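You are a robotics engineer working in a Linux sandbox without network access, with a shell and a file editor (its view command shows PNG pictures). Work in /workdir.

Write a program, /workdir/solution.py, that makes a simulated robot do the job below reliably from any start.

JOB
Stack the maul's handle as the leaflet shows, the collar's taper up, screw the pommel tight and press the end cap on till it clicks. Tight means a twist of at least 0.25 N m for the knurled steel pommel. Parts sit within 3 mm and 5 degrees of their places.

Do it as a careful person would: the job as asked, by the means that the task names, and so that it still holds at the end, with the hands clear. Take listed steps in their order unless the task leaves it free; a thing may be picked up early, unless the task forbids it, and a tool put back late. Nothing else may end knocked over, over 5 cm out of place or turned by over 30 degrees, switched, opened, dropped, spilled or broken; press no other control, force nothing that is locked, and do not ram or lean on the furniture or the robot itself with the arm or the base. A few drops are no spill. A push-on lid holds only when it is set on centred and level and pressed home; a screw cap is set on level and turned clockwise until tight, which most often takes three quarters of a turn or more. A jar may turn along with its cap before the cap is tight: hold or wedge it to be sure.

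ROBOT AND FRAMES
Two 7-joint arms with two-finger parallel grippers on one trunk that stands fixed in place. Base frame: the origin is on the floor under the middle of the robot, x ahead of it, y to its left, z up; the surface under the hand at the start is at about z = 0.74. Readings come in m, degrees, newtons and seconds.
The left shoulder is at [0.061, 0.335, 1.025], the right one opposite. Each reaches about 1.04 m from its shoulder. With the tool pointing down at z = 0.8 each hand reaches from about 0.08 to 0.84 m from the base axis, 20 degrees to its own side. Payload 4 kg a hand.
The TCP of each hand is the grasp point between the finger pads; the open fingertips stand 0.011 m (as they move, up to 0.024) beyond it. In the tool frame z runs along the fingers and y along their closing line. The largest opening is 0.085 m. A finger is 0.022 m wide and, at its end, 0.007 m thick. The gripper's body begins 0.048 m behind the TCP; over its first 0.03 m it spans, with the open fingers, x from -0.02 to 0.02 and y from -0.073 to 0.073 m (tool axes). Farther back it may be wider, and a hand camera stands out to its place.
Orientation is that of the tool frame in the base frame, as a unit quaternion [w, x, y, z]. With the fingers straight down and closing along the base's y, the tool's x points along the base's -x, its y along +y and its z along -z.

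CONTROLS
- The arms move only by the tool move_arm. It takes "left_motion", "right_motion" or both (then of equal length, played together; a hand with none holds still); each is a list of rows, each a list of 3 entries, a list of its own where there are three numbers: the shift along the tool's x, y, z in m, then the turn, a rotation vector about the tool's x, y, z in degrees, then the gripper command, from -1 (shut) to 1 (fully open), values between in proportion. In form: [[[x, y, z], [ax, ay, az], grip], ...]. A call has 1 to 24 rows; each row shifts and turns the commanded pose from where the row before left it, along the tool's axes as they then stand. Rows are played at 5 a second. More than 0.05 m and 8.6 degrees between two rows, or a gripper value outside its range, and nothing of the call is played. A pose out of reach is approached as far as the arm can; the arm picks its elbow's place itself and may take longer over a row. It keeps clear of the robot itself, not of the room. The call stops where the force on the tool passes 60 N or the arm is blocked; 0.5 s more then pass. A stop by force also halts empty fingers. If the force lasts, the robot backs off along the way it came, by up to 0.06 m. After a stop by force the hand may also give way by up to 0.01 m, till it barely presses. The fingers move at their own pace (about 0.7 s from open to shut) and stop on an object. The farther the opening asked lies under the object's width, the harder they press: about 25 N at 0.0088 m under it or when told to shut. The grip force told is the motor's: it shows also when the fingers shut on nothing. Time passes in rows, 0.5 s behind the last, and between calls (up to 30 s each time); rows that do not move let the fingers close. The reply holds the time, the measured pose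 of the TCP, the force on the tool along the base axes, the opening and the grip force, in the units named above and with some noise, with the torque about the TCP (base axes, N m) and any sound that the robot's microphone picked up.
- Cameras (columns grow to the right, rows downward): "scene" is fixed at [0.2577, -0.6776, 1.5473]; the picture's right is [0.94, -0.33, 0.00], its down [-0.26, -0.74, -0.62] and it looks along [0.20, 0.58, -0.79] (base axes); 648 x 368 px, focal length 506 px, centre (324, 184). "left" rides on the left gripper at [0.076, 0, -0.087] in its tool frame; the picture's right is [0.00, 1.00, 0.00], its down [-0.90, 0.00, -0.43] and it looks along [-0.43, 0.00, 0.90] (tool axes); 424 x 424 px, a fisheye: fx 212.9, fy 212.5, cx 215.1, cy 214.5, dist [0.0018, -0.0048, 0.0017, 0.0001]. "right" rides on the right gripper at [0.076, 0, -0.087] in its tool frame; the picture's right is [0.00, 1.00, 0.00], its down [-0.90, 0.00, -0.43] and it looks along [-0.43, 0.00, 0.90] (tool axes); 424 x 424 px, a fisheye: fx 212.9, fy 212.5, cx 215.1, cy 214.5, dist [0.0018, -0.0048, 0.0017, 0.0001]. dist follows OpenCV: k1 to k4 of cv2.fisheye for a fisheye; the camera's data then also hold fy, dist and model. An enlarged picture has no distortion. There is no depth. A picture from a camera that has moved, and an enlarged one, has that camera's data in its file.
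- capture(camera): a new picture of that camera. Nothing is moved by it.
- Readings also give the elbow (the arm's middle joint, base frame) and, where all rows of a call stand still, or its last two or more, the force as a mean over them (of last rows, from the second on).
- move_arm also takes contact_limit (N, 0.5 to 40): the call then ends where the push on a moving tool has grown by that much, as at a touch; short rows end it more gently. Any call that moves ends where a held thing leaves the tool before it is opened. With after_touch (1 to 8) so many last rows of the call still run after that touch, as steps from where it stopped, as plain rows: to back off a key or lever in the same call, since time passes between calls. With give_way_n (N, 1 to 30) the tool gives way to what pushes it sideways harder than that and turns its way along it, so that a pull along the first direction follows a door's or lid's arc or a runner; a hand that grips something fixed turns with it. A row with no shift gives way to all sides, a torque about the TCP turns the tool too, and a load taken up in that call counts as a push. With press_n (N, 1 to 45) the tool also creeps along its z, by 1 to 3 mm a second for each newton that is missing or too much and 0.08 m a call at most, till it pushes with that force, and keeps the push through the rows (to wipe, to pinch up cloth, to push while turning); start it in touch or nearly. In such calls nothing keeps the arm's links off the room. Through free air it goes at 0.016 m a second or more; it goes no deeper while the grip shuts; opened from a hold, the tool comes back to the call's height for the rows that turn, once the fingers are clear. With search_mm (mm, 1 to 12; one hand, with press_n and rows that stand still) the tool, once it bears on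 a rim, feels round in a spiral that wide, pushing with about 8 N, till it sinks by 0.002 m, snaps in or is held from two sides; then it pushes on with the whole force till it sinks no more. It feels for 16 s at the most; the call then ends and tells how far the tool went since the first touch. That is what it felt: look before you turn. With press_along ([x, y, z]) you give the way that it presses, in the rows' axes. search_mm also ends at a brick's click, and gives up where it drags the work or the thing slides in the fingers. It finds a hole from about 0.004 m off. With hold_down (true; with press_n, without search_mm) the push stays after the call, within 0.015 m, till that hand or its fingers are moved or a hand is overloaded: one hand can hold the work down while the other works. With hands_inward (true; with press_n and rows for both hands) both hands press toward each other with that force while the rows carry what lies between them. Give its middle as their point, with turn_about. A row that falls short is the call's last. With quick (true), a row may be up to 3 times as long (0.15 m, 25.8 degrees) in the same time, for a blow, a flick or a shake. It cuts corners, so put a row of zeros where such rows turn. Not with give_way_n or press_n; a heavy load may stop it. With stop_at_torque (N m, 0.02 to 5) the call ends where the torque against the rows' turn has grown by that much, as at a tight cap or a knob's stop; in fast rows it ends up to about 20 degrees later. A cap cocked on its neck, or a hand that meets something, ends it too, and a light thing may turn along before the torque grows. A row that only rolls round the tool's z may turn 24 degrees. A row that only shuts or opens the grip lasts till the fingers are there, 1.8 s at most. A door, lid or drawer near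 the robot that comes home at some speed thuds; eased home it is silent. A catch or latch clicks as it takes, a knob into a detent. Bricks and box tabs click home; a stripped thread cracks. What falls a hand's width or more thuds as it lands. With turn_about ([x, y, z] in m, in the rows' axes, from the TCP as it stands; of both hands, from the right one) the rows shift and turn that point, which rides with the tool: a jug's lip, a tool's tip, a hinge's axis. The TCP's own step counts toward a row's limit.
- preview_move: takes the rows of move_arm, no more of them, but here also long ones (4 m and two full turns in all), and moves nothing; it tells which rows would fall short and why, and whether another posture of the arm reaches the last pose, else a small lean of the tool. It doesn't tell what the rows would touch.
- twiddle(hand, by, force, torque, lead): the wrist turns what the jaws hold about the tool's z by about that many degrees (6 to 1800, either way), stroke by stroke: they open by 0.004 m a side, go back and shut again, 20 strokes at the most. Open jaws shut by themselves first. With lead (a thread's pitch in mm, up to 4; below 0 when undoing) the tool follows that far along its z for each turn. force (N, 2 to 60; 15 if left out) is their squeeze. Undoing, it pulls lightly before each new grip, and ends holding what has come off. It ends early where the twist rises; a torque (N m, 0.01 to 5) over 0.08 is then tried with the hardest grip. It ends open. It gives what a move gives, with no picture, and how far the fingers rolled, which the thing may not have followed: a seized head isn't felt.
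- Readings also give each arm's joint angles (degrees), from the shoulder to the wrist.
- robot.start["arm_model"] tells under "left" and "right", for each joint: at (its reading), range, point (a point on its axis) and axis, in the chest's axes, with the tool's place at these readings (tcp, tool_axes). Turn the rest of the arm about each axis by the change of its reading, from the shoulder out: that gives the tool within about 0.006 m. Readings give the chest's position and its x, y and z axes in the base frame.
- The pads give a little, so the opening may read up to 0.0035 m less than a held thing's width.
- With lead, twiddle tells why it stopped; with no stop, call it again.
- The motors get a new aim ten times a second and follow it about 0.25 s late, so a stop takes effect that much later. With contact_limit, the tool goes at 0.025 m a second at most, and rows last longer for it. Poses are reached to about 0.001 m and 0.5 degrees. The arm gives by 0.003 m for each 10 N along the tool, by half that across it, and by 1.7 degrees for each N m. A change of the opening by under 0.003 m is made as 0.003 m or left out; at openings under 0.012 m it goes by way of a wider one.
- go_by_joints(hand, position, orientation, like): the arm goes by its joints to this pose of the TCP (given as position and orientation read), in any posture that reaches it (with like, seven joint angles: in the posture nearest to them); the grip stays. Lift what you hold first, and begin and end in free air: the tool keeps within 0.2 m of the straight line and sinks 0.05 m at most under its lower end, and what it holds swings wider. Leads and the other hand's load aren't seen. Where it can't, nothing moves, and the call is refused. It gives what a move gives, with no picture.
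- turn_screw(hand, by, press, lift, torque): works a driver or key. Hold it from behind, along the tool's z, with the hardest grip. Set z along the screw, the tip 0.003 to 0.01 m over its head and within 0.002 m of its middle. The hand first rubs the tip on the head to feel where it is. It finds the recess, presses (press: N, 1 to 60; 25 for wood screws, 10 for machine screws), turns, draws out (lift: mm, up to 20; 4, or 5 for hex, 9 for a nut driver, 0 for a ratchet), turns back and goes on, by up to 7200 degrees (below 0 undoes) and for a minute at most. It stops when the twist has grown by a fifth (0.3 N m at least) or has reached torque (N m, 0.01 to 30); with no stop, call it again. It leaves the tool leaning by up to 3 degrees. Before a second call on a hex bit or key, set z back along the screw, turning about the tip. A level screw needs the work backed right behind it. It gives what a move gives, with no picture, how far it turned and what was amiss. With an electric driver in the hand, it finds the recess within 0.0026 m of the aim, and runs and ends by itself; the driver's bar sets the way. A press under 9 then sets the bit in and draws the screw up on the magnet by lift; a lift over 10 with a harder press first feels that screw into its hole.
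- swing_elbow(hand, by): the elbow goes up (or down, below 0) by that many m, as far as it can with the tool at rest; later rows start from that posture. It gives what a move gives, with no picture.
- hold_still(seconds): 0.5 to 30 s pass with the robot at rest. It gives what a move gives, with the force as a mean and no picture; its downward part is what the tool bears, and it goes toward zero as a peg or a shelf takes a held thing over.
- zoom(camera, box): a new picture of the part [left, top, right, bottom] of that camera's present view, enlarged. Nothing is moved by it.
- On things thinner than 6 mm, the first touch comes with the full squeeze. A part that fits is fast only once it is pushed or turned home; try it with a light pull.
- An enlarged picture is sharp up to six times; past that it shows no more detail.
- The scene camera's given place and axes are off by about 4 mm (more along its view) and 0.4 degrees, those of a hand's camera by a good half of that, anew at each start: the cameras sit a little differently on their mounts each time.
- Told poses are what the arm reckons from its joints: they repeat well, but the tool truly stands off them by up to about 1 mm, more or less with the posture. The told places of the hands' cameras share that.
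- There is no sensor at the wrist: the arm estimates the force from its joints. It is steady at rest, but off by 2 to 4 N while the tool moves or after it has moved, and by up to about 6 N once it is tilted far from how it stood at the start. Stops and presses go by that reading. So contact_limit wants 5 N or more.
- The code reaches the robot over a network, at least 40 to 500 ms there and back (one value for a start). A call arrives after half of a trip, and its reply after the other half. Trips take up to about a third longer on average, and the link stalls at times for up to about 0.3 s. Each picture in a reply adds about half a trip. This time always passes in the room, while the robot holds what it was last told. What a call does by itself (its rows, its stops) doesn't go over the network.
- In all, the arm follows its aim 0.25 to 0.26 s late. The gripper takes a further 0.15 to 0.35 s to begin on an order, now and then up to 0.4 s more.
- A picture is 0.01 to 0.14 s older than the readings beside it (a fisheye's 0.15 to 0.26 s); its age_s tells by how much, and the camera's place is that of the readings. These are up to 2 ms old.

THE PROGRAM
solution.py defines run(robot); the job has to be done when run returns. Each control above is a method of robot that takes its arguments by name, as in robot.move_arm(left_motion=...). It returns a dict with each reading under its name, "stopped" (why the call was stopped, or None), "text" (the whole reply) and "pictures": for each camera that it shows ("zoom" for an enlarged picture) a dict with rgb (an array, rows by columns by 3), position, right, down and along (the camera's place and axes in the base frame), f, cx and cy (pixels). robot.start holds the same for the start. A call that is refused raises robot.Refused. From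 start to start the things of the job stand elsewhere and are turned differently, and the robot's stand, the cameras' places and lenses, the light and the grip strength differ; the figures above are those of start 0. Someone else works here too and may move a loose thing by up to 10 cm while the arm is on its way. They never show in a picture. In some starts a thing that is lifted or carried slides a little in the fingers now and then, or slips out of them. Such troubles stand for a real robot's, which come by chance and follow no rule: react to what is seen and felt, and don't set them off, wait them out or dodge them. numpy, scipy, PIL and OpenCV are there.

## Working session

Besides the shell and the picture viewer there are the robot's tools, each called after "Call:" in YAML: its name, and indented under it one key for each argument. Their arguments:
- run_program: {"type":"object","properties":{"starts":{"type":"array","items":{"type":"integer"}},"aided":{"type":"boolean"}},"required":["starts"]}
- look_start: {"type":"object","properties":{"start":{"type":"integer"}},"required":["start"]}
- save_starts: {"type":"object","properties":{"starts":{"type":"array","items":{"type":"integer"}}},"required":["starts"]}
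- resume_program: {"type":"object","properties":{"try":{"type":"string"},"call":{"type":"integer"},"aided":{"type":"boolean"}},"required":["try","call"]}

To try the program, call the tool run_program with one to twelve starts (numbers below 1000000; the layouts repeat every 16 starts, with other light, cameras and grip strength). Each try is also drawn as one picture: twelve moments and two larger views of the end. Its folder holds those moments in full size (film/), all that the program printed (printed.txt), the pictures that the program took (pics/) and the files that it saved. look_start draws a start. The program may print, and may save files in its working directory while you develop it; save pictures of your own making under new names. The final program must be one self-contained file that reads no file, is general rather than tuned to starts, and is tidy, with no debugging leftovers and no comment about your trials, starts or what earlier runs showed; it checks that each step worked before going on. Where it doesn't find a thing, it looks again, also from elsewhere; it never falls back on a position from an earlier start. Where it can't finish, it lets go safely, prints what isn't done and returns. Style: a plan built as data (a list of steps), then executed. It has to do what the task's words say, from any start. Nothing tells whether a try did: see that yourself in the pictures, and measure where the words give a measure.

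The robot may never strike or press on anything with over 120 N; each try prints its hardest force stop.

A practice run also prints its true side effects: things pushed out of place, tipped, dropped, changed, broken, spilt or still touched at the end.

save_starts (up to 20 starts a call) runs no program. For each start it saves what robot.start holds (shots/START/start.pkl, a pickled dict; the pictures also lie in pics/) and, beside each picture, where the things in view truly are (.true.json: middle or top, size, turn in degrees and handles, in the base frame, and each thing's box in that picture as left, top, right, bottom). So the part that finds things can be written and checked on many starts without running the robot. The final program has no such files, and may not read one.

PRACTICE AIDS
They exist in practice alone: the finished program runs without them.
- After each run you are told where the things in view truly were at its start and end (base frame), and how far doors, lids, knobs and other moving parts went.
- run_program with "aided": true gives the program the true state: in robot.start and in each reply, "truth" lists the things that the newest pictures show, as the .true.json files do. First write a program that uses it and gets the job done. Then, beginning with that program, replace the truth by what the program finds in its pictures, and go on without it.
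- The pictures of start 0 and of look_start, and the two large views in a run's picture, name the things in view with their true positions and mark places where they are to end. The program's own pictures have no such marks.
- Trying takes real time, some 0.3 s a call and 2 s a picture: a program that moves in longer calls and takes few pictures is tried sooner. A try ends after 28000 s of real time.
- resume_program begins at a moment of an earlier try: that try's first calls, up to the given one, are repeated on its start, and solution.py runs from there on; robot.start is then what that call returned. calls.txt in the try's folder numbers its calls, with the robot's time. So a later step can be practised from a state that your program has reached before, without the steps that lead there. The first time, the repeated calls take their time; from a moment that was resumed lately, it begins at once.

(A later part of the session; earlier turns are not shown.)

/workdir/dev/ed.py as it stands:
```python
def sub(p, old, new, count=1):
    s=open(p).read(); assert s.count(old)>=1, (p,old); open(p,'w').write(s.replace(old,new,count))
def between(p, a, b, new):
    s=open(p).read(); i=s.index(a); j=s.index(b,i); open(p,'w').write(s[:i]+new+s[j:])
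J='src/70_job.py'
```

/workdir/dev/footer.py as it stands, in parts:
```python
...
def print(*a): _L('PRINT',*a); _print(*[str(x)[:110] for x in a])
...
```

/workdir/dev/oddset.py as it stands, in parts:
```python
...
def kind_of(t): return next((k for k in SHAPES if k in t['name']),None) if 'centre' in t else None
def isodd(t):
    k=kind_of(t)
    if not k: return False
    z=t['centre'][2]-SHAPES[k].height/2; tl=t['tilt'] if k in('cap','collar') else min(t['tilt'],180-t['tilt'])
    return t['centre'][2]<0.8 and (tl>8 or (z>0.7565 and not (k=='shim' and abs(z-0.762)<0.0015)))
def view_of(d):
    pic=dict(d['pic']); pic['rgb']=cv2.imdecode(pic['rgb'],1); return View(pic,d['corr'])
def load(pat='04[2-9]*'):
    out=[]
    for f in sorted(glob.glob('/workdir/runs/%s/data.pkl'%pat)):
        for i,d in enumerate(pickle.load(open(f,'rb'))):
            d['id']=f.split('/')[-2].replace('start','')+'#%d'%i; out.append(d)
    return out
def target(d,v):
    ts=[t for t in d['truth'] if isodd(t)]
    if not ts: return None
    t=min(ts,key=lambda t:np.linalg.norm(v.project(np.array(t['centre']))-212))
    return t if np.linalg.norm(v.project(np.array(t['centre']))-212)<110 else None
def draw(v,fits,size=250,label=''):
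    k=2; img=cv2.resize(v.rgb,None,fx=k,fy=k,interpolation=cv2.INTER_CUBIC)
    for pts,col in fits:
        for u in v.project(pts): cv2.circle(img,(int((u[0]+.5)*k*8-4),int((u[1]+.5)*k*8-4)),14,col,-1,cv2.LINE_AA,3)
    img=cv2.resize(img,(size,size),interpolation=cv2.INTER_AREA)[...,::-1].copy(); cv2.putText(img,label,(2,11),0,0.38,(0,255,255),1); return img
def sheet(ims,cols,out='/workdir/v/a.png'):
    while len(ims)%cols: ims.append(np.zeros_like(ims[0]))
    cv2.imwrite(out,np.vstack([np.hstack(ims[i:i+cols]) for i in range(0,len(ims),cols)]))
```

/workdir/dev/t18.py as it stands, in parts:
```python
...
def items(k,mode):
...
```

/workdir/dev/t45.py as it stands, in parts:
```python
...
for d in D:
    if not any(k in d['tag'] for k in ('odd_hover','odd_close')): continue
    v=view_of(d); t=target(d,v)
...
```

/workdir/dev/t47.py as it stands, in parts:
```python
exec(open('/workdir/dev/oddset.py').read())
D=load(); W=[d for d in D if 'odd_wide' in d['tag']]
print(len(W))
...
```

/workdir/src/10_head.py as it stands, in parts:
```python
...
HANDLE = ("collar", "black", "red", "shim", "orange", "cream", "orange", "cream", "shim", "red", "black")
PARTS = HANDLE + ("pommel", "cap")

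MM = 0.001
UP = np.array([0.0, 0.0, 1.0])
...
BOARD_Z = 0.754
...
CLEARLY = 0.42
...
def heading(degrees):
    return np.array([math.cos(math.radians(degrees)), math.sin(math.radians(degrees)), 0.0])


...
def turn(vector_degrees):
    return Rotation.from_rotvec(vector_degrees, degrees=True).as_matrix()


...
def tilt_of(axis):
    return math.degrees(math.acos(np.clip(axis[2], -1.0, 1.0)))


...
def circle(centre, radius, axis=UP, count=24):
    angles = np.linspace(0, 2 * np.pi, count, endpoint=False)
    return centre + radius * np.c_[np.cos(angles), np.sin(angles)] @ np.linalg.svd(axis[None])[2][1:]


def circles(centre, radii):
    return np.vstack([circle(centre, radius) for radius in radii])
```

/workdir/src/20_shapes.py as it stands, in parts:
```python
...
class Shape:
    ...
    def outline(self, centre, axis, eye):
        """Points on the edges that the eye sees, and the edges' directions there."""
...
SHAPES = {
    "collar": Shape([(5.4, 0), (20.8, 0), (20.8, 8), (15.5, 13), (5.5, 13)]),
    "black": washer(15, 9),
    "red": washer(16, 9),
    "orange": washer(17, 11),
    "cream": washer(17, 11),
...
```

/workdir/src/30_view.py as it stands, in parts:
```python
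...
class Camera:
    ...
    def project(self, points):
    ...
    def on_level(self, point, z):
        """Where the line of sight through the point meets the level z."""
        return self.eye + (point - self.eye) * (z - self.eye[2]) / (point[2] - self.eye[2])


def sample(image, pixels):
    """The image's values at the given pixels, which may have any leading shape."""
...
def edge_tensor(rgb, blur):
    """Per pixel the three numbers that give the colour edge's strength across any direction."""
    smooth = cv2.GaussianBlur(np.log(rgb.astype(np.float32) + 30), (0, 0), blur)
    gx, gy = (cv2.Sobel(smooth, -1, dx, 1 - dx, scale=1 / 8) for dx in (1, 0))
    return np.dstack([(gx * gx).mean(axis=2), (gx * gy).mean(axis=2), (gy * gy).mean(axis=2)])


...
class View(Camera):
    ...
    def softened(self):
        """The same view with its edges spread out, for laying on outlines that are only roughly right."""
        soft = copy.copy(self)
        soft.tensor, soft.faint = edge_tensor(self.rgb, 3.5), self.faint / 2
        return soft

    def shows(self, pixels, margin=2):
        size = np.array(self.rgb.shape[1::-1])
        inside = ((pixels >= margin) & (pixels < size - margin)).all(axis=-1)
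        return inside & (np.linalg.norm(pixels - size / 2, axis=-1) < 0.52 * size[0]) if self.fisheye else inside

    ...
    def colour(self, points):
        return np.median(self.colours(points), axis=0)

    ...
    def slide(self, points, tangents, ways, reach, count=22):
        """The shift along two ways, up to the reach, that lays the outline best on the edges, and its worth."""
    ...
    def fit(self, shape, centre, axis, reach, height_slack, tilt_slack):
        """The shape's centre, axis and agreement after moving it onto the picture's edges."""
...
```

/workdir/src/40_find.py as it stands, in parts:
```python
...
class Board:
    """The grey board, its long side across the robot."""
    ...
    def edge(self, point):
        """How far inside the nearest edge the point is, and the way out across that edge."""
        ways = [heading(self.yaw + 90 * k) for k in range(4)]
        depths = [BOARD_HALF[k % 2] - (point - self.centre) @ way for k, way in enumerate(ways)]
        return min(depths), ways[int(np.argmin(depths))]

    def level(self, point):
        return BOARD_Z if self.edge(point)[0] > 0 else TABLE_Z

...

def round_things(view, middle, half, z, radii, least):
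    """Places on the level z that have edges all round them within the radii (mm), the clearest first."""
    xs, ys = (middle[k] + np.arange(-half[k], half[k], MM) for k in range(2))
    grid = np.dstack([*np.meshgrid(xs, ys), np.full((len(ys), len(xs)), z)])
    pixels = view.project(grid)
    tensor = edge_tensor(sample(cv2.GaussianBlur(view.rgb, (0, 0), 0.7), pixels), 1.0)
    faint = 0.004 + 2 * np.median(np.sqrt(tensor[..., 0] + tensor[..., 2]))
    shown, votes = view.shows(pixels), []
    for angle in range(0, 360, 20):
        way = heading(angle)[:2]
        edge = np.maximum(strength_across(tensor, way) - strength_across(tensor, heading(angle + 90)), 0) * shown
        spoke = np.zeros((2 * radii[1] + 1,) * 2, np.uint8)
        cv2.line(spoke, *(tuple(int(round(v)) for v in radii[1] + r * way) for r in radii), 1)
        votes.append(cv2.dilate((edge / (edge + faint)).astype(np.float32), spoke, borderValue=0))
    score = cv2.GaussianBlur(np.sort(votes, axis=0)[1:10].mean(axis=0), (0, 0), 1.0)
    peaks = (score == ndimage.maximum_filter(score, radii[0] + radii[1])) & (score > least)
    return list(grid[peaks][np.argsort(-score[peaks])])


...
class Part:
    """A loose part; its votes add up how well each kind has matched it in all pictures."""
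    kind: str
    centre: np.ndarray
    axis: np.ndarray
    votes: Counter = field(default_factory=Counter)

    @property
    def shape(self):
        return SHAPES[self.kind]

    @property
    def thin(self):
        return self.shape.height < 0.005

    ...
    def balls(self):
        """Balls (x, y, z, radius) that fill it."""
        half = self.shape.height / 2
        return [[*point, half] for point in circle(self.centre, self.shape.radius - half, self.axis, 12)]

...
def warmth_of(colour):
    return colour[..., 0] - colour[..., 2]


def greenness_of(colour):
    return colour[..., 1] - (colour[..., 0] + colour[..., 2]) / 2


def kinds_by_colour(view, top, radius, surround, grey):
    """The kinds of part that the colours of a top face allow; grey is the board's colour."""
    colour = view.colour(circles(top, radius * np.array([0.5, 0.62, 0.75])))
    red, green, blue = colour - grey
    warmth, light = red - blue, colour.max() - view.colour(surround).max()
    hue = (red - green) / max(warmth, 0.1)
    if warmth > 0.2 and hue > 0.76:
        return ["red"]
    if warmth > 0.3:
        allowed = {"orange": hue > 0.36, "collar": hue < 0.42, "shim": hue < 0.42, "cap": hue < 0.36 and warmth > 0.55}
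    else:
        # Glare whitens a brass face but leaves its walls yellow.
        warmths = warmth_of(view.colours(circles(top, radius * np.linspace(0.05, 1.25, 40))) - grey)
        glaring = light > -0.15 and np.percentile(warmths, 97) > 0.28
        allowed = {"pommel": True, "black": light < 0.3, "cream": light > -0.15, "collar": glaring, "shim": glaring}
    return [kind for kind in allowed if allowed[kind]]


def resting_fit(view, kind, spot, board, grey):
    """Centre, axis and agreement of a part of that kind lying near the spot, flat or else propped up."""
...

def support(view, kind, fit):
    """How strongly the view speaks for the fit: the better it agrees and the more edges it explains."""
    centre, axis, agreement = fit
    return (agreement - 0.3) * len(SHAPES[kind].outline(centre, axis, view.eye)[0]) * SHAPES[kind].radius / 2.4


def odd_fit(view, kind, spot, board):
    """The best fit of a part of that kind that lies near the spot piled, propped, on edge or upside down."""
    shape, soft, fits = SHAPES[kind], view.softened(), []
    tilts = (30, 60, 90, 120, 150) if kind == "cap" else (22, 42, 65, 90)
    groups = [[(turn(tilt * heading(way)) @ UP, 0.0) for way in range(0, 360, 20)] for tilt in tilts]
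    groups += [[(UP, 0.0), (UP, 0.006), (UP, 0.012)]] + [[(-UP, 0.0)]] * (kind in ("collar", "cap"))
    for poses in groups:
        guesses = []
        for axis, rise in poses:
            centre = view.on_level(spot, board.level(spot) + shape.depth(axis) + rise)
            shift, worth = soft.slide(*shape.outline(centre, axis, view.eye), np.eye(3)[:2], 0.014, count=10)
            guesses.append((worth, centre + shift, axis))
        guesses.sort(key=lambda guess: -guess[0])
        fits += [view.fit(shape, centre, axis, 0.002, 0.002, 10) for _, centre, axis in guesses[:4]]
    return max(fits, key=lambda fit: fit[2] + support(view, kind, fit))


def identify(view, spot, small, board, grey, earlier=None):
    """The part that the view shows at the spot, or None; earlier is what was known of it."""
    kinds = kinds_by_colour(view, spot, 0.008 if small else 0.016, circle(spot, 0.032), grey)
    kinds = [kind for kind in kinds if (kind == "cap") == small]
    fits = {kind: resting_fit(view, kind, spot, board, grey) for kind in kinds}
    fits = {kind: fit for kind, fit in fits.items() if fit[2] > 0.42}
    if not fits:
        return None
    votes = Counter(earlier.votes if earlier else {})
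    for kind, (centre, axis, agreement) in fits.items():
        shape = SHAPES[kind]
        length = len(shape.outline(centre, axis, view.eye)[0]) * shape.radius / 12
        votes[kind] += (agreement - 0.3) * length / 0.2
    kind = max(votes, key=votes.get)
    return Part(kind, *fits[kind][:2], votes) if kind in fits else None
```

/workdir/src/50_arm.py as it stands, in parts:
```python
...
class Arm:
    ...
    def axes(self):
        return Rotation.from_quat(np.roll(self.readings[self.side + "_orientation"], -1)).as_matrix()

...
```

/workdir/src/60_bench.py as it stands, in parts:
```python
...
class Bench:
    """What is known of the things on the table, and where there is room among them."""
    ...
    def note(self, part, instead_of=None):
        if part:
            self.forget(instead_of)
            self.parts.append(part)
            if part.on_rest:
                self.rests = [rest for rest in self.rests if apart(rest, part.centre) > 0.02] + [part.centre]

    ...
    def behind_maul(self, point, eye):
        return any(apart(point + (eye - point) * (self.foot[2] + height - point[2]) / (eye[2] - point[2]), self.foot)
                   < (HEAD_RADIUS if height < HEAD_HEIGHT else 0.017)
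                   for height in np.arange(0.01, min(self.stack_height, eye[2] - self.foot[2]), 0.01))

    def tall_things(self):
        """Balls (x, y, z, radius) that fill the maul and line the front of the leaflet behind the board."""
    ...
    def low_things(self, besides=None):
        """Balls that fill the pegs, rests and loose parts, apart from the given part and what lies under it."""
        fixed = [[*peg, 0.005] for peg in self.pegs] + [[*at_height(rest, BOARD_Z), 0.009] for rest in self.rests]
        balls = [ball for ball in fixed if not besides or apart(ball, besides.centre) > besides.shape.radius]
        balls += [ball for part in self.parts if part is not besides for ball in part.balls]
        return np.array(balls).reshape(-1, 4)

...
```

View /workdir/v/a.png

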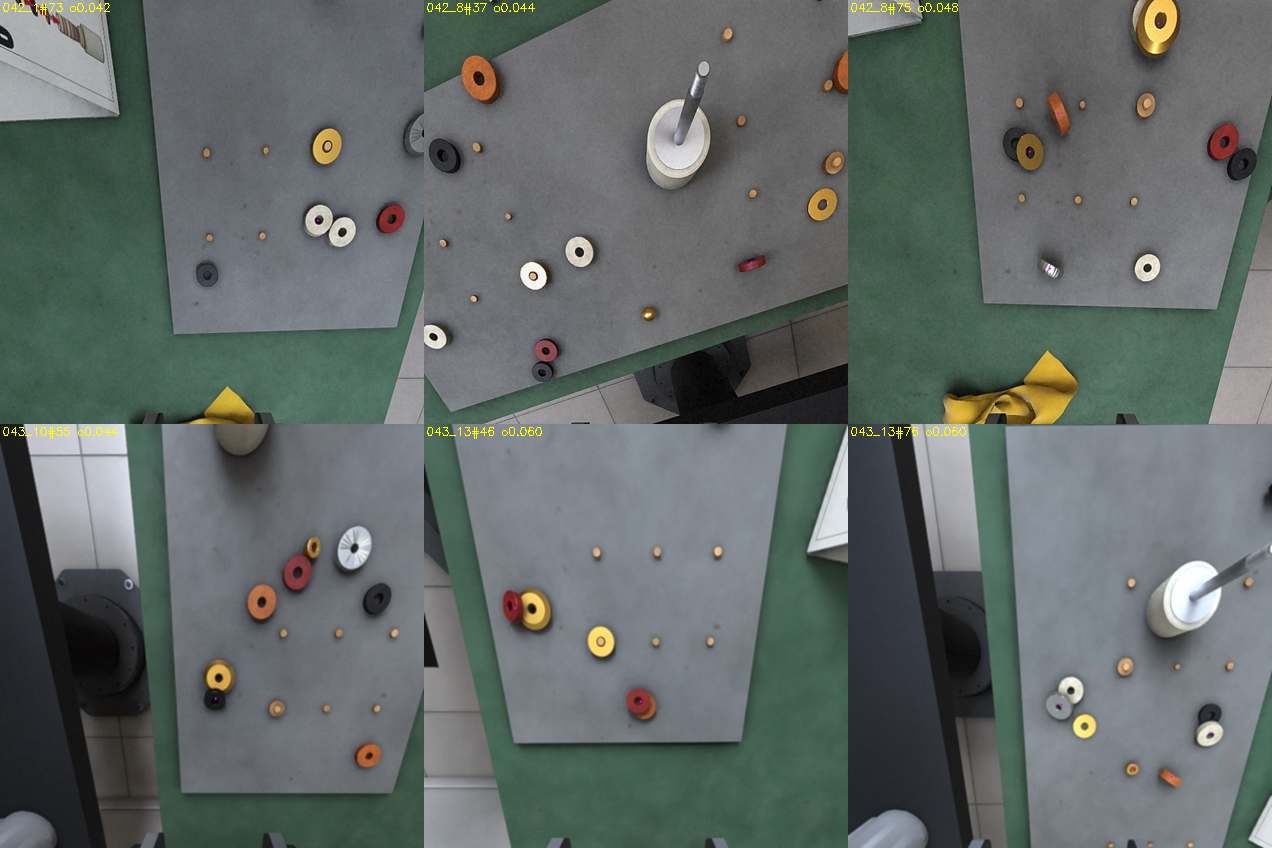

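```bash
cd /workdir && python - <<'EOF'
exec(open('dev/ed.py').read())
F='src/40_find.py'
between(F,'def round_things','    shown, votes =','''def level_edges(view, middle, half, z):
    """A millimetre grid on the level z, the edges that the view shows there, and how strong a faint one is."""
    xs, ys = (middle[k] + np.arange(-half[k], half[k], MM) for k in range(2))
    grid = np.dstack([*np.meshgrid(xs, ys), np.full((len(ys), len(xs)), z)])
    pixels = view.project(grid)
    tensor = edge_tensor(sample(cv2.GaussianBlur(view.rgb, (0, 0), 0.7), pixels), 1.0)
    faint = 0.004 + 2 * np.median(np.sqrt(tensor[..., 0] + tensor[..., 2]))
    return grid, tensor * view.shows(pixels)[..., None], faint


def peaks_of(score, grid, spacing, least):
    peaks = (score == ndimage.maximum_filter(score, spacing)) & (score > least)
    return list(grid[peaks][np.argsort(-score[peaks])])


def round_things(view, middle, half, z, radii, least):
    """Places on the level z that have edges all round them within the radii (mm), the clearest first."""
    grid, tensor, faint = level_edges(view, middle, half, z)
''')
sub(F,'''    shown, votes = view.shows(pixels), []
''','''    votes = []
''')
sub(F,''' heading(angle + 90)), 0) * shown''',''' heading(angle + 90)), 0)''')
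sub(F,'''    score = cv2.GaussianBlur(np.sort(votes, axis=0)[1:10].mean(axis=0), (0, 0), 1.0)
    peaks = (score == ndimage.maximum_filter(score, radii[0] + radii[1])) & (score > least)
    return list(grid[peaks][np.argsort(-score[peaks])])
''','''    return peaks_of(cv2.GaussianBlur(np.sort(votes, axis=0)[1:10].mean(axis=0), (0, 0), 1.0), grid, sum(radii), least)


def lumps(view, middle, half, z, known):
    """Places on the level z with edges that run more than one way, apart from those of the known balls."""
    grid, tensor, faint = level_edges(view, middle, half, z)
    tensor = tensor / (tensor[..., :1] + tensor[..., 2:] + (2 * faint) ** 2)
    for *centre, radius in known:
        column, row = (view.on_level(np.array(centre), z) - grid[0, 0])[:2] / MM
        cv2.circle(tensor, (round(column), round(row)), round(radius / MM) + 4, (0, 0, 0), -1)
    xx, xy, yy = cv2.GaussianBlur(tensor, (0, 0), 10).transpose(2, 0, 1)
    return peaks_of((xx + yy) / 2 - np.hypot((xx - yy) / 2, xy), grid, 25, 0.012)
''')
EOF
cat > dev/t48.py <<'EOF'
exec(open('/workdir/dev/oddset.py').read())
D=load(); W=[d for d in D if 'odd_wide' in d['tag']]
ims=[]; R=[]; N=[]
for d in W:
    v=view_of(d); b=Bench(); b.board=Board(*d['board']); b.foot=d['foot']
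    spot=v.on_level(v.eye+v.axes[:,2],BOARD_Z); half=np.array([0.27,0.15])
    grey=d['grey']
    def on_bench(point,margin=0.1):
        depth = b.board.edge(point)[0]
        on_table = greenness_of(v.colour(circle(point, 0.026)) - grey) > 0.12
        return depth > -0.025 or depth > -margin and on_table
    b.pegs=[p for p in round_things(v,spot,half+0.02,BOARD_Z+0.009,(3,5),0.5) if b.board.edge(p)[0]>0.01 and warmth_of(v.colour(circle(p,0.002))-grey)>0.15 and not b.behind_maul(p,v.eye)]
    odd=[t for t in d['truth'] if isodd(t) and (np.abs(np.array(t['centre'])-spot)[:2]<half).all() and v.shows(v.project(np.array(t['centre'])),15)]
    for t in odd:
        b.parts=[]
        for u in d['truth']:
            if kind_of(u) and u is not t:
                b.note(Part(kind_of(u),np.array(u['centre']),UP))
        L=[p for p in lumps(v,spot,half+0.02,BOARD_Z+0.009,np.vstack([b.low_things(),b.tall_things()])) if on_bench(p)]
        c=v.on_level(np.array(t['centre']),BOARD_Z+0.009)
        ds=[np.abs(p-c).max() for p in L]
        i=int(np.argmin(ds)) if ds else -1
        R.append((kind_of(t),t['tilt'],i,round(ds[i]*1000) if ds else 99,len(L)))
        if not ds or ds[i]>0.015 or i>4: ims.append(draw(v,[(np.array(L).reshape(-1,3),(0,255,0)),(c[None],(255,0,255))],424,d['id']+str(R[-1])))
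import collections
print(len(R),'rank',sorted(collections.Counter(r[2] for r in R if r[3]<=15).items()),'dist',np.percentile([r[3] for r in R],[50,80,90,95]),'n',np.percentile([r[4] for r in R],[50,90]))
print([r for r in R if r[3]>15])
sheet(ims[:9],3)
EOF
time python dev/t48.py
```

```text
79 rank [(0, 27), (1, 23), (2, 8), (3, 7), (4, 2), (5, 1), (7, 1)] dist [ 9. 13. 16. 17.] n [25. 34.]
[('collar', 90, 0, 16, 25), ('collar', 90, 0, 19, 23), ('red', 90, 5, 25, 24), ('collar', 0, 2, 17, 28), ('orange', 90, 0, 17, 22), ('orange', 90, 6, 19, 32), ('collar', 0, 3, 17, 34), ('orange', 90, 0, 17, 34), ('cream', 90, 0, 16, 35), ('orange', 90, 0, 16, 17)]
real	0m15.249s
user	0m15.968s
sys	0m1.179s
```

View /workdir/v/a.png

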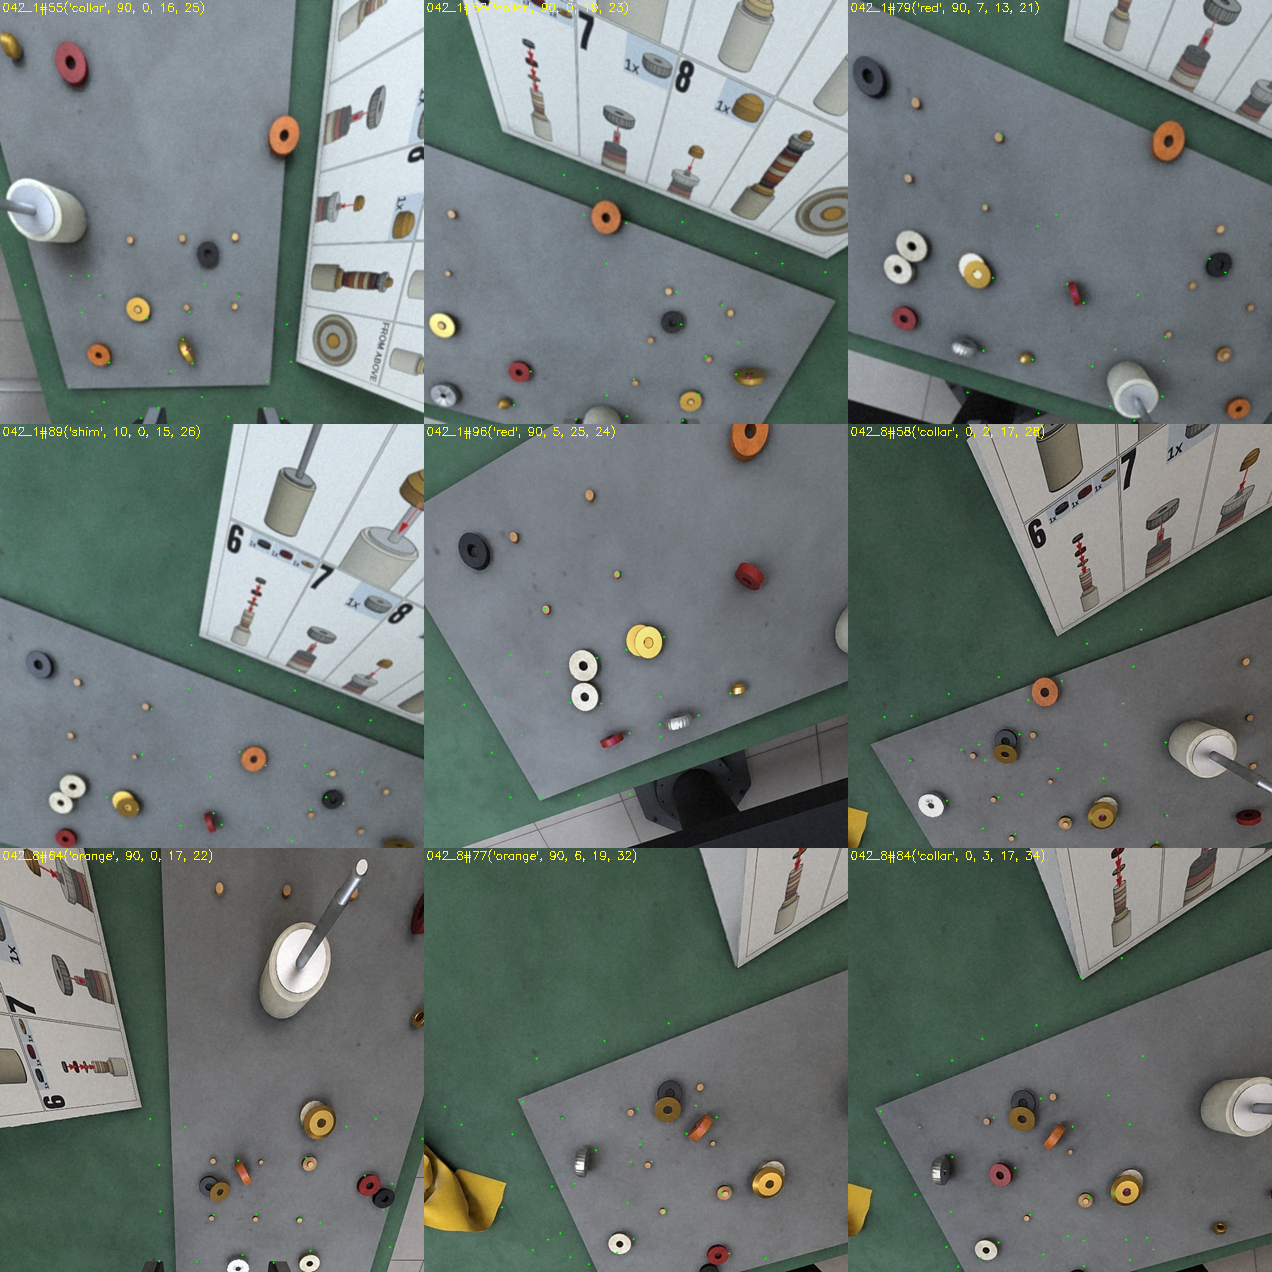

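```bash
cd /workdir && for k in "cv2.GaussianBlur(tensor, (0, 0), 14)" "cv2.GaussianBlur(cv2.blur(tensor, (40, 40)), (0, 0), 6)" "cv2.GaussianBlur(cv2.blur(tensor, (46, 46)), (0, 0), 5)"; do python - "$k" <<'EOF'
import re,sys
s=open('src/40_find.py').read()
s=re.sub(r"xx, xy, yy = .*\.transpose",lambda m:"xx, xy, yy = "+sys.argv[1]+".transpose",s); open('src/40_find.py','w').write(s)
EOF
echo "$k"; python dev/t48.py; done
```

```text
cv2.GaussianBlur(tensor, (0, 0), 14)
79 rank [(0, 38), (1, 20), (2, 4), (3, 2), (4, 1), (6, 1)] dist [ 8.  14.  16.2 17.2] n [16. 21.]
[('collar', 90, 0, 16, 16), ('collar', 90, 0, 19, 16), ('red', 90, 2, 17, 16), ('red', 90, 6, 24, 18), ('red', 90, 1, 16, 20), ('orange', 90, 0, 16, 19), ('orange', 90, 1, 23, 20), ('orange', 90, 5, 17, 21), ('orange', 90, 0, 16, 18), ('orange', 90, 0, 17, 15), ('orange', 90, 3, 16, 14), ('orange', 90, 0, 17, 10), ('orange', 48, 0, 21, 18)]
cv2.GaussianBlur(cv2.blur(tensor, (40, 40)), (0, 0), 6)
79 rank [(0, 47), (1, 15), (2, 6), (3, 2), (7, 2)] dist [ 6.  11.  15.  16.1] n [17.  24.2]
[('collar', 90, 2, 16, 16), ('collar', 90, 0, 17, 15), ('collar', 0, 0, 16, 16), ('orange', 90, 3, 28, 22), ('orange', 90, 1, 17, 27), ('orange', 90, 0, 16, 14), ('orange', 48, 0, 21, 21)]
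cv2.GaussianBlur(cv2.blur(tensor, (46, 46)), (0, 0), 5)
79 rank [(0, 51), (1, 10), (2, 8), (3, 2), (6, 1), (7, 1)] dist [ 5.   9.  11.2 23. ] n [16.  23.2]
[('collar', 0, 0, 23, 18), ('orange', 90, 0, 23, 22), ('orange', 90, 3, 30, 25), ('orange', 90, 1, 24, 22), ('shim', 27, 1, 19, 21), ('cap', 153, 2, 27, 12)]
```

```bash
cd /workdir && python - <<'EOF'
exec(open('dev/ed.py').read())
F='src/40_find.py'
sub(F,'cv2.GaussianBlur(cv2.blur(tensor, (46, 46)), (0, 0), 5)','cv2.GaussianBlur(cv2.blur(tensor, (44, 44)), (0, 0), 5)')
sub(F,'''    axis: np.ndarray
    votes: Counter''','''    axis: np.ndarray
    agreement: float = 1.0
    votes: Counter''')
sub(F,'''def kinds_by_colour(view, top, radius, surround, grey):
    """The kinds of part that the colours of a top face allow; grey is the board's colour."""
    colour = view.colour(circles(top, radius * np.array([0.5, 0.62, 0.75])))''','''def kinds_by_colour(view, middle, radius, surround, grey, axis=UP):
    """The kinds of part that the colours of a round face allow; grey is the board's colour."""
    colour = view.colour(circles(middle, radius * np.array([0.5, 0.62, 0.75]), axis))''')
sub(F,'circles(top, radius * np.linspace(0.05, 1.25, 40))','circles(middle, radius * np.linspace(0.05, 1.25, 40), axis)')
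sub('src/10_head.py','''def circles(centre, radii):
    return np.vstack([circle(centre, radius) for radius in radii])''','''def circles(centre, radii, axis):
    return np.vstack([circle(centre, radius, axis) for radius in radii])''')
s=open(F).read(); i=s.index('def support(')
open(F,'w').write(s[:i]+'''def support(view, kind, fit):
    """How strongly the view speaks for the fit: the better it agrees and the more edges it explains."""
    centre, axis, agreement = fit
    return (agreement - 0.3) * len(SHAPES[kind].outline(centre, axis, view.eye)[0]) * SHAPES[kind].radius / 2.4


def odd_fit(view, kind, spot, board):
    """The best fit of a part of that kind that lies near the spot piled, propped, on edge or upside down."""
    shape, soft, fits = SHAPES[kind], view.softened(), []
    tilts = (22, 42, 65, 90) + (120, 155) * (kind in ONE_WAY_UP)
    groups = [[(turn(tilt * heading(way)) @ UP, 0.0) for way in range(0, 360, 20)] for tilt in tilts]
    groups += [[(UP, 0.0), (UP, 0.006), (UP, 0.012)]] + [[(-UP, 0.0)]] * (kind in ONE_WAY_UP)
    for poses in groups:
        guesses = []
        for axis, rise in poses:
            centre = view.on_level(spot, board.level(spot) + shape.depth(axis) + rise)
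            shift, worth = soft.slide(*shape.outline(centre, axis, view.eye), np.eye(3)[:2], 0.014, count=10)
            guesses.append((worth, centre + shift, axis))
        guesses.sort(key=lambda guess: -guess[0])
        fits += [view.fit(shape, centre, axis, 0.002, 0.002, 10) for _, centre, axis in guesses[:4]]
    return max(fits, key=lambda fit: fit[2] + support(view, kind, fit))


def identify(view, spot, small, board, grey, earlier=None):
    """The part that the view shows resting at the spot, or None; earlier is what was known of it."""
    kinds = kinds_by_colour(view, spot, 0.008 if small else 0.016, circle(spot, 0.032), grey)
    kinds = [kind for kind in kinds if (kind == "cap") == small]
    fits = {kind: resting_fit(view, kind, spot, board, grey) for kind in kinds}
    fits = {kind: fit for kind, fit in fits.items() if fit[2] > CLEARLY}
    if not fits:
        return None
    votes = Counter(earlier.votes if earlier else {})
    votes.update({kind: support(view, kind, fit) for kind, fit in fits.items()})
    kind = max(votes, key=votes.get)
    return Part(kind, *fits[kind], votes) if kind in fits else None


def identify_odd(view, spot, kind, board, grey):
    """The part of that kind that the view shows near the spot in whatever pose, or None."""
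    centre, axis, agreement = fit = odd_fit(view, kind, spot, board)
    if agreement > 0.5 and kind in kinds_by_colour(view, centre, SHAPES[kind].radius, circle(centre, 0.032), grey, axis):
        return Part(kind, *fit, Counter({kind: support(view, kind, fit)}))
    return None
''')
sub('src/10_head.py','''PARTS = HANDLE + ("pommel", "cap")
''','''PARTS = HANDLE + ("pommel", "cap")
ONE_WAY_UP = ("collar", "cap")
''')
EOF
cat > dev/t49.py <<'EOF'
exec(open('/workdir/dev/oddset.py').read())
import sys,collections
D=load(); rng=np.random.default_rng(0); R=[]
half=int(sys.argv[1])
for d in D[half::2]:
    if not any(k in d['tag'] for k in ('odd_hover','odd_close')): continue
    v=view_of(d); t=target(d,v)
    if not t: continue
    k=kind_of(t); c=np.array(t['centre']); b=Board(*d['board'])
    spot=v.on_level(c,BOARD_Z+0.009)+np.r_[rng.uniform(-0.005,0.005,2),0]
    n=identify(v,spot,k=='cap',b,d['grey'])
    row=dict(id=d['id'],hover='hover' in d['tag'],k=k,tilt=t['tilt'],normal=n and (n.kind,round(n.agreement,2),round(tilt_of(n.axis)),round(np.linalg.norm(n.centre-c)*1000,1)),odd={})
    for kind in SHAPES:
        if d['tag'].find('hover')>=0 and kind!=k: continue
        f=odd_fit(v,kind,spot,b); col=kind in kinds_by_colour(v,f[0],SHAPES[kind].radius,circle(f[0],0.032),d['grey'],f[1])
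        u=min((u for u in d['truth'] if kind_of(u)),key=lambda u:np.linalg.norm(v.on_level(f[0],u['centre'][2])-u['centre']))
        row['odd'][kind]=(round(f[2],2),round(support(v,kind,f),2),col,round(tilt_of(f[1])),kind_of(u),round(np.linalg.norm(f[0]-u['centre'])*1000,1))
    R.append(row)
pickle.dump(R,open('/tmp/t49_%d.pkl'%half,'wb'))
EOF
export OMP_NUM_THREADS=1 OPENBLAS_NUM_THREADS=1; time (python dev/t49.py 0 & python dev/t49.py 1; wait)
python - <<'EOF'
import pickle
R=pickle.load(open('/tmp/t49_0.pkl','rb'))+pickle.load(open('/tmp/t49_1.pkl','rb'))
print(len(R))
print('true kind rejected:')
for r in R:
    o=r['odd'][r['k']]
    if o[0]<=0.5 or not o[2] or o[4]!=r['k']: print(r['id'],r['hover'],r['k'],r['tilt'],r['normal'],o)
print('false accepted:')
for r in R:
    for k,o in r['odd'].items():
        if k!=o[4] and o[0]>0.5 and o[2]: print(r['id'],r['k'],r['tilt'],'as',k,o,'own',r['odd'][r['k']][:2])
print('normal wrong but >=.55')
for r in R:
    n=r['normal']
    if n and n[1]>=0.55 and (n[0]!=r['k'] or n[3]>(3.5 if r['hover'] else 9) or abs(n[2]-r['tilt'])>12 and abs(180-n[2]-r['tilt'])>12): print(r['id'],r['hover'],r['k'],r['tilt'],n,r['odd'][r['k']])
EOF
```

```text
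133
true kind rejected:
042_1#78 False pommel 90 None (0.34, np.float64(0.05), True, 92, 'pommel', np.float64(0.8))
042_1#84 True pommel 90 None (0.45, np.float64(0.2), True, 90, 'pommel', np.float64(1.7))
042_8#76 False pommel 90 None (0.41, np.float64(0.15), True, 90, 'pommel', np.float64(1.9))
042_8#80 True pommel 90 None (0.34, np.float64(0.05), True, 90, 'pommel', np.float64(5.6))
043_13#81 True pommel 35 None (0.49, np.float64(0.21), True, 31, 'cream', np.float64(7.5))
042_1#81 False pommel 90 None (0.42, np.float64(0.17), True, 68, 'pommel', np.float64(10.1))
042_8#69 False cap 115 None (0.61, np.float64(0.22), False, 76, 'cap', np.float64(18.5))
false accepted:
042_1#38 cream 11 as pommel (0.54, np.float64(0.28), True, 20, 'cream', np.float64(3.0)) own (0.92, np.float64(0.64))
042_1#40 collar 90 as shim (0.56, np.float64(0.27), True, 78, 'collar', np.float64(12.2)) own (0.65, np.float64(0.52))
042_1#40 collar 90 as cap (0.72, np.float64(0.31), True, 80, 'collar', np.float64(18.2)) own (0.65, np.float64(0.52))
042_1#80 shim 10 as collar (0.59, np.float64(0.39), True, 115, 'shim', np.float64(5.5)) own (0.85, np.float64(0.56))
042_1#80 shim 10 as cap (0.57, np.float64(0.19), True, 78, 'shim', np.float64(10.8)) own (0.85, np.float64(0.56))
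042_8#50 collar 0 as shim (0.94, np.float64(0.62), True, 9, 'collar', np.float64(11.7)) own (0.86, np.float64(0.97))
042_8#52 collar 0 as shim (0.91, np.float64(0.63), True, 2, 'collar', np.float64(17.6)) own (0.79, np.float64(0.88))
042_8#76 pommel 90 as black (0.59, np.float64(0.29), True, 87, 'pommel', np.float64(6.4)) own (0.41, np.float64(0.15))
042_8#76 pommel 90 as cream (0.52, np.float64(0.16), True, 86, 'pommel', np.float64(4.6)) own (0.41, np.float64(0.15))
042_8#78 pommel 90 as black (0.58, np.float64(0.27), True, 82, 'pommel', np.float64(5.7)) own (0.51, np.float64(0.28))
043_10#57 cap 153 as red (0.54, np.float64(0.24), True, 78, 'cap', np.float64(14.3)) own (0.83, np.float64(0.39))
043_3#67 collar 10 as shim (0.93, np.float64(0.65), True, 12, 'collar', np.float64(5.8)) own (0.84, np.float64(0.96))
043_3#69 collar 10 as shim (0.9, np.float64(0.62), True, 10, 'collar', np.float64(11.7)) own (0.8, np.float64(0.89))
042_1#41 cream 11 as pommel (0.57, np.float64(0.29), True, 13, 'cream', np.float64(2.6)) own (0.94, np.float64(0.62))
042_1#77 shim 10 as collar (0.59, np.float64(0.39), True, 128, 'shim', np.float64(6.8)) own (0.84, np.float64(0.55))
042_8#69 cap 115 as black (0.6, np.float64(0.31), True, 90, 'cap', np.float64(12.5)) own (0.61, np.float64(0.22))
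042_8#69 cap 115 as pommel (0.55, np.float64(0.33), True, 77, 'cap', np.float64(19.2)) own (0.61, np.float64(0.22))
043_10#36 shim 25 as collar (0.58, np.float64(0.43), True, 11, 'shim', np.float64(2.4)) own (0.9, np.float64(0.62))
043_10#48 shim 20 as collar (0.55, np.float64(0.39), True, 5, 'shim', np.float64(1.8)) own (0.83, np.float64(0.55))
043_10#48 shim 20 as cream (0.55, np.float64(0.27), True, 26, 'shim', np.float64(4.4)) own (0.83, np.float64(0.55))
043_10#50 shim 20 as cap (0.52, np.float64(0.12), True, 57, 'shim', np.float64(6.8)) own (0.79, np.float64(0.51))
043_10#56 black 31 as cap (0.54, np.float64(0.09), True, 5, 'collar', np.float64(7.7)) own (0.81, np.float64(0.5))
043_13#40 cream 20 as pommel (0.57, np.float64(0.23), True, 3, 'cream', np.float64(6.6)) own (0.91, np.float64(0.67))
043_13#42 cream 20 as pommel (0.64, np.float64(0.41), True, 24, 'cream', np.float64(2.2)) own (0.88, np.float64(0.63))
043_3#44 cream 22 as pommel (0.77, np.float64(0.5), True, 4, 'cream', np.float64(6.8)) own (0.86, np.float64(0.62))
043_3#46 cream 22 as pommel (0.64, np.float64(0.41), True, 27, 'cream', np.float64(2.0)) own (0.86, np.float64(0.61))
normal wrong but >=.55
042_1#44 True cream 11 ('pommel', 0.7, 11, np.float64(9.6)) (0.88, np.float64(0.63), True, 11, 'cream', np.float64(1.3))
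042_1#52 True cap 90 ('cap', 0.63, 29, np.float64(2.4)) (0.72, np.float64(0.32), True, 91, 'cap', np.float64(3.2))
042_1#80 False shim 10 ('shim', 0.76, 0, np.float64(11.4)) (0.85, np.float64(0.56), True, 9, 'shim', np.float64(1.5))
042_8#50 False collar 0 ('shim', 0.94, 0, np.float64(8.2)) (0.86, np.float64(0.97), True, 0, 'collar', np.float64(1.1))
042_8#52 False collar 0 ('shim', 0.89, 0, np.float64(9.8)) (0.79, np.float64(0.88), True, 1, 'collar', np.float64(1.5))
042_8#66 False cap 115 ('cap', 0.59, 0, np.float64(2.8)) (0.74, np.float64(0.32), True, 119, 'cap', np.float64(1.7))
042_8#72 True cap 115 ('cap', 0.6, 0, np.float64(2.5)) (0.77, np.float64(0.35), True, 114, 'cap', np.float64(0.9))
043_10#57 False cap 153 ('cap', 0.65, 0, np.float64(1.7)) (0.83, np.float64(0.39), True, 158, 'cap', np.float64(1.3))
043_10#63 True cap 153 ('cap', 0.64, 0, np.float64(2.1)) (0.87, np.float64(0.23), True, 25, 'cap', np.float64(3.0))
043_10#73 True orange 10 ('orange', 0.56, 1, np.float64(3.7)) (0.76, np.float64(0.5), True, 13, 'orange', np.float64(2.0))
043_13#33 False red 38 ('red', 0.61, 6, np.float64(4.7)) (0.82, np.float64(0.53), True, 41, 'red', np.float64(2.4))
043_13#47 False red 0 ('red', 0.8, 0, np.float64(10.6)) (0.81, np.float64(0.5), True, 14, 'red', np.float64(3.5))
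043_13#49 False red 0 ('red', 0.72, 0, np.float64(11.3)) (0.74, np.float64(0.45), True, 3, 'red', np.float64(5.4))
043_13#51 True red 0 ('red', 0.66, 22, np.float64(9.3)) (0.78, np.float64(0.49), True, 3, 'red', np.float64(2.0))
043_3#51 False red 27 ('red', 0.62, 0, np.float64(6.7)) (0.8, np.float64(0.52), True, 30, 'red', np.float64(3.2))
043_3#53 False red 27 ('red', 0.68, 0, np.float64(6.7)) (0.77, np.float64(0.48), True, 30, 'red', np.float64(2.3))
042_1#51 True cap 90 ('cap', 0.63, 28, np.float64(1.7)) (0.71, np.float64(0.31), True, 91, 'cap', np.float64(2.7))
042_8#57 False shim 27 ('shim', 0.56, 0, np.float64(8.1)) (0.76, np.float64(0.48), True, 24, 'shim', np.float64(6.4))
042_8#73 True cap 115 ('cap', 0.68, 18, np.float64(4.3)) (0.74, np.float64(0.33), True, 114, 'cap', np.float64(1.2))
042_8#83 False red 14 ('red', 0.66, 0, np.float64(4.6)) (0.71, np.float64(0.43), True, 19, 'red', np.float64(0.9))
043_10#36 False shim 25 ('shim', 0.9, 0, np.float64(7.3)) (0.9, np.float64(0.62), True, 14, 'shim', np.float64(8.0))
043_10#48 False shim 20 ('shim', 0.8, 0, np.float64(6.0)) (0.83, np.float64(0.55), True, 18, 'shim', np.float64(5.5))
043_10#50 False shim 20 ('shim', 0.63, 0, np.float64(6.5)) (0.79, np.float64(0.51), True, 18, 'shim', np.float64(5.6))
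043_10#56 False black 31 ('black', 0.67, 0, np.float64(6.7)) (0.81, np.float64(0.5), True, 35, 'black', np.float64(1.8))
043_10#64 True cap 153 ('cap', 0.82, 27, np.float64(5.2)) (0.82, np.float64(0.35), True, 156, 'cap', np.float64(0.7))
043_13#40 False cream 20 ('cream', 0.69, 0, np.float64(6.7)) (0.91, np.float64(0.67), True, 20, 'cream', np.float64(1.8))
043_13#50 True red 0 ('red', 0.57, 21, np.float64(8.6)) (0.77, np.float64(0.48), True, 1, 'red', np.float64(1.7))
043_3#34 False red 26 ('red', 0.64, 0, np.float64(6.7)) (0.8, np.float64(0.52), True, 26, 'red', np.float64(2.8))
043_3#44 False cream 22 ('cream', 0.8, 0, np.float64(5.6)) (0.86, np.float64(0.62), True, 22, 'cream', np.float64(3.0))
real	3m59.782s
user	7m27.179s
sys	0m0.604s
```

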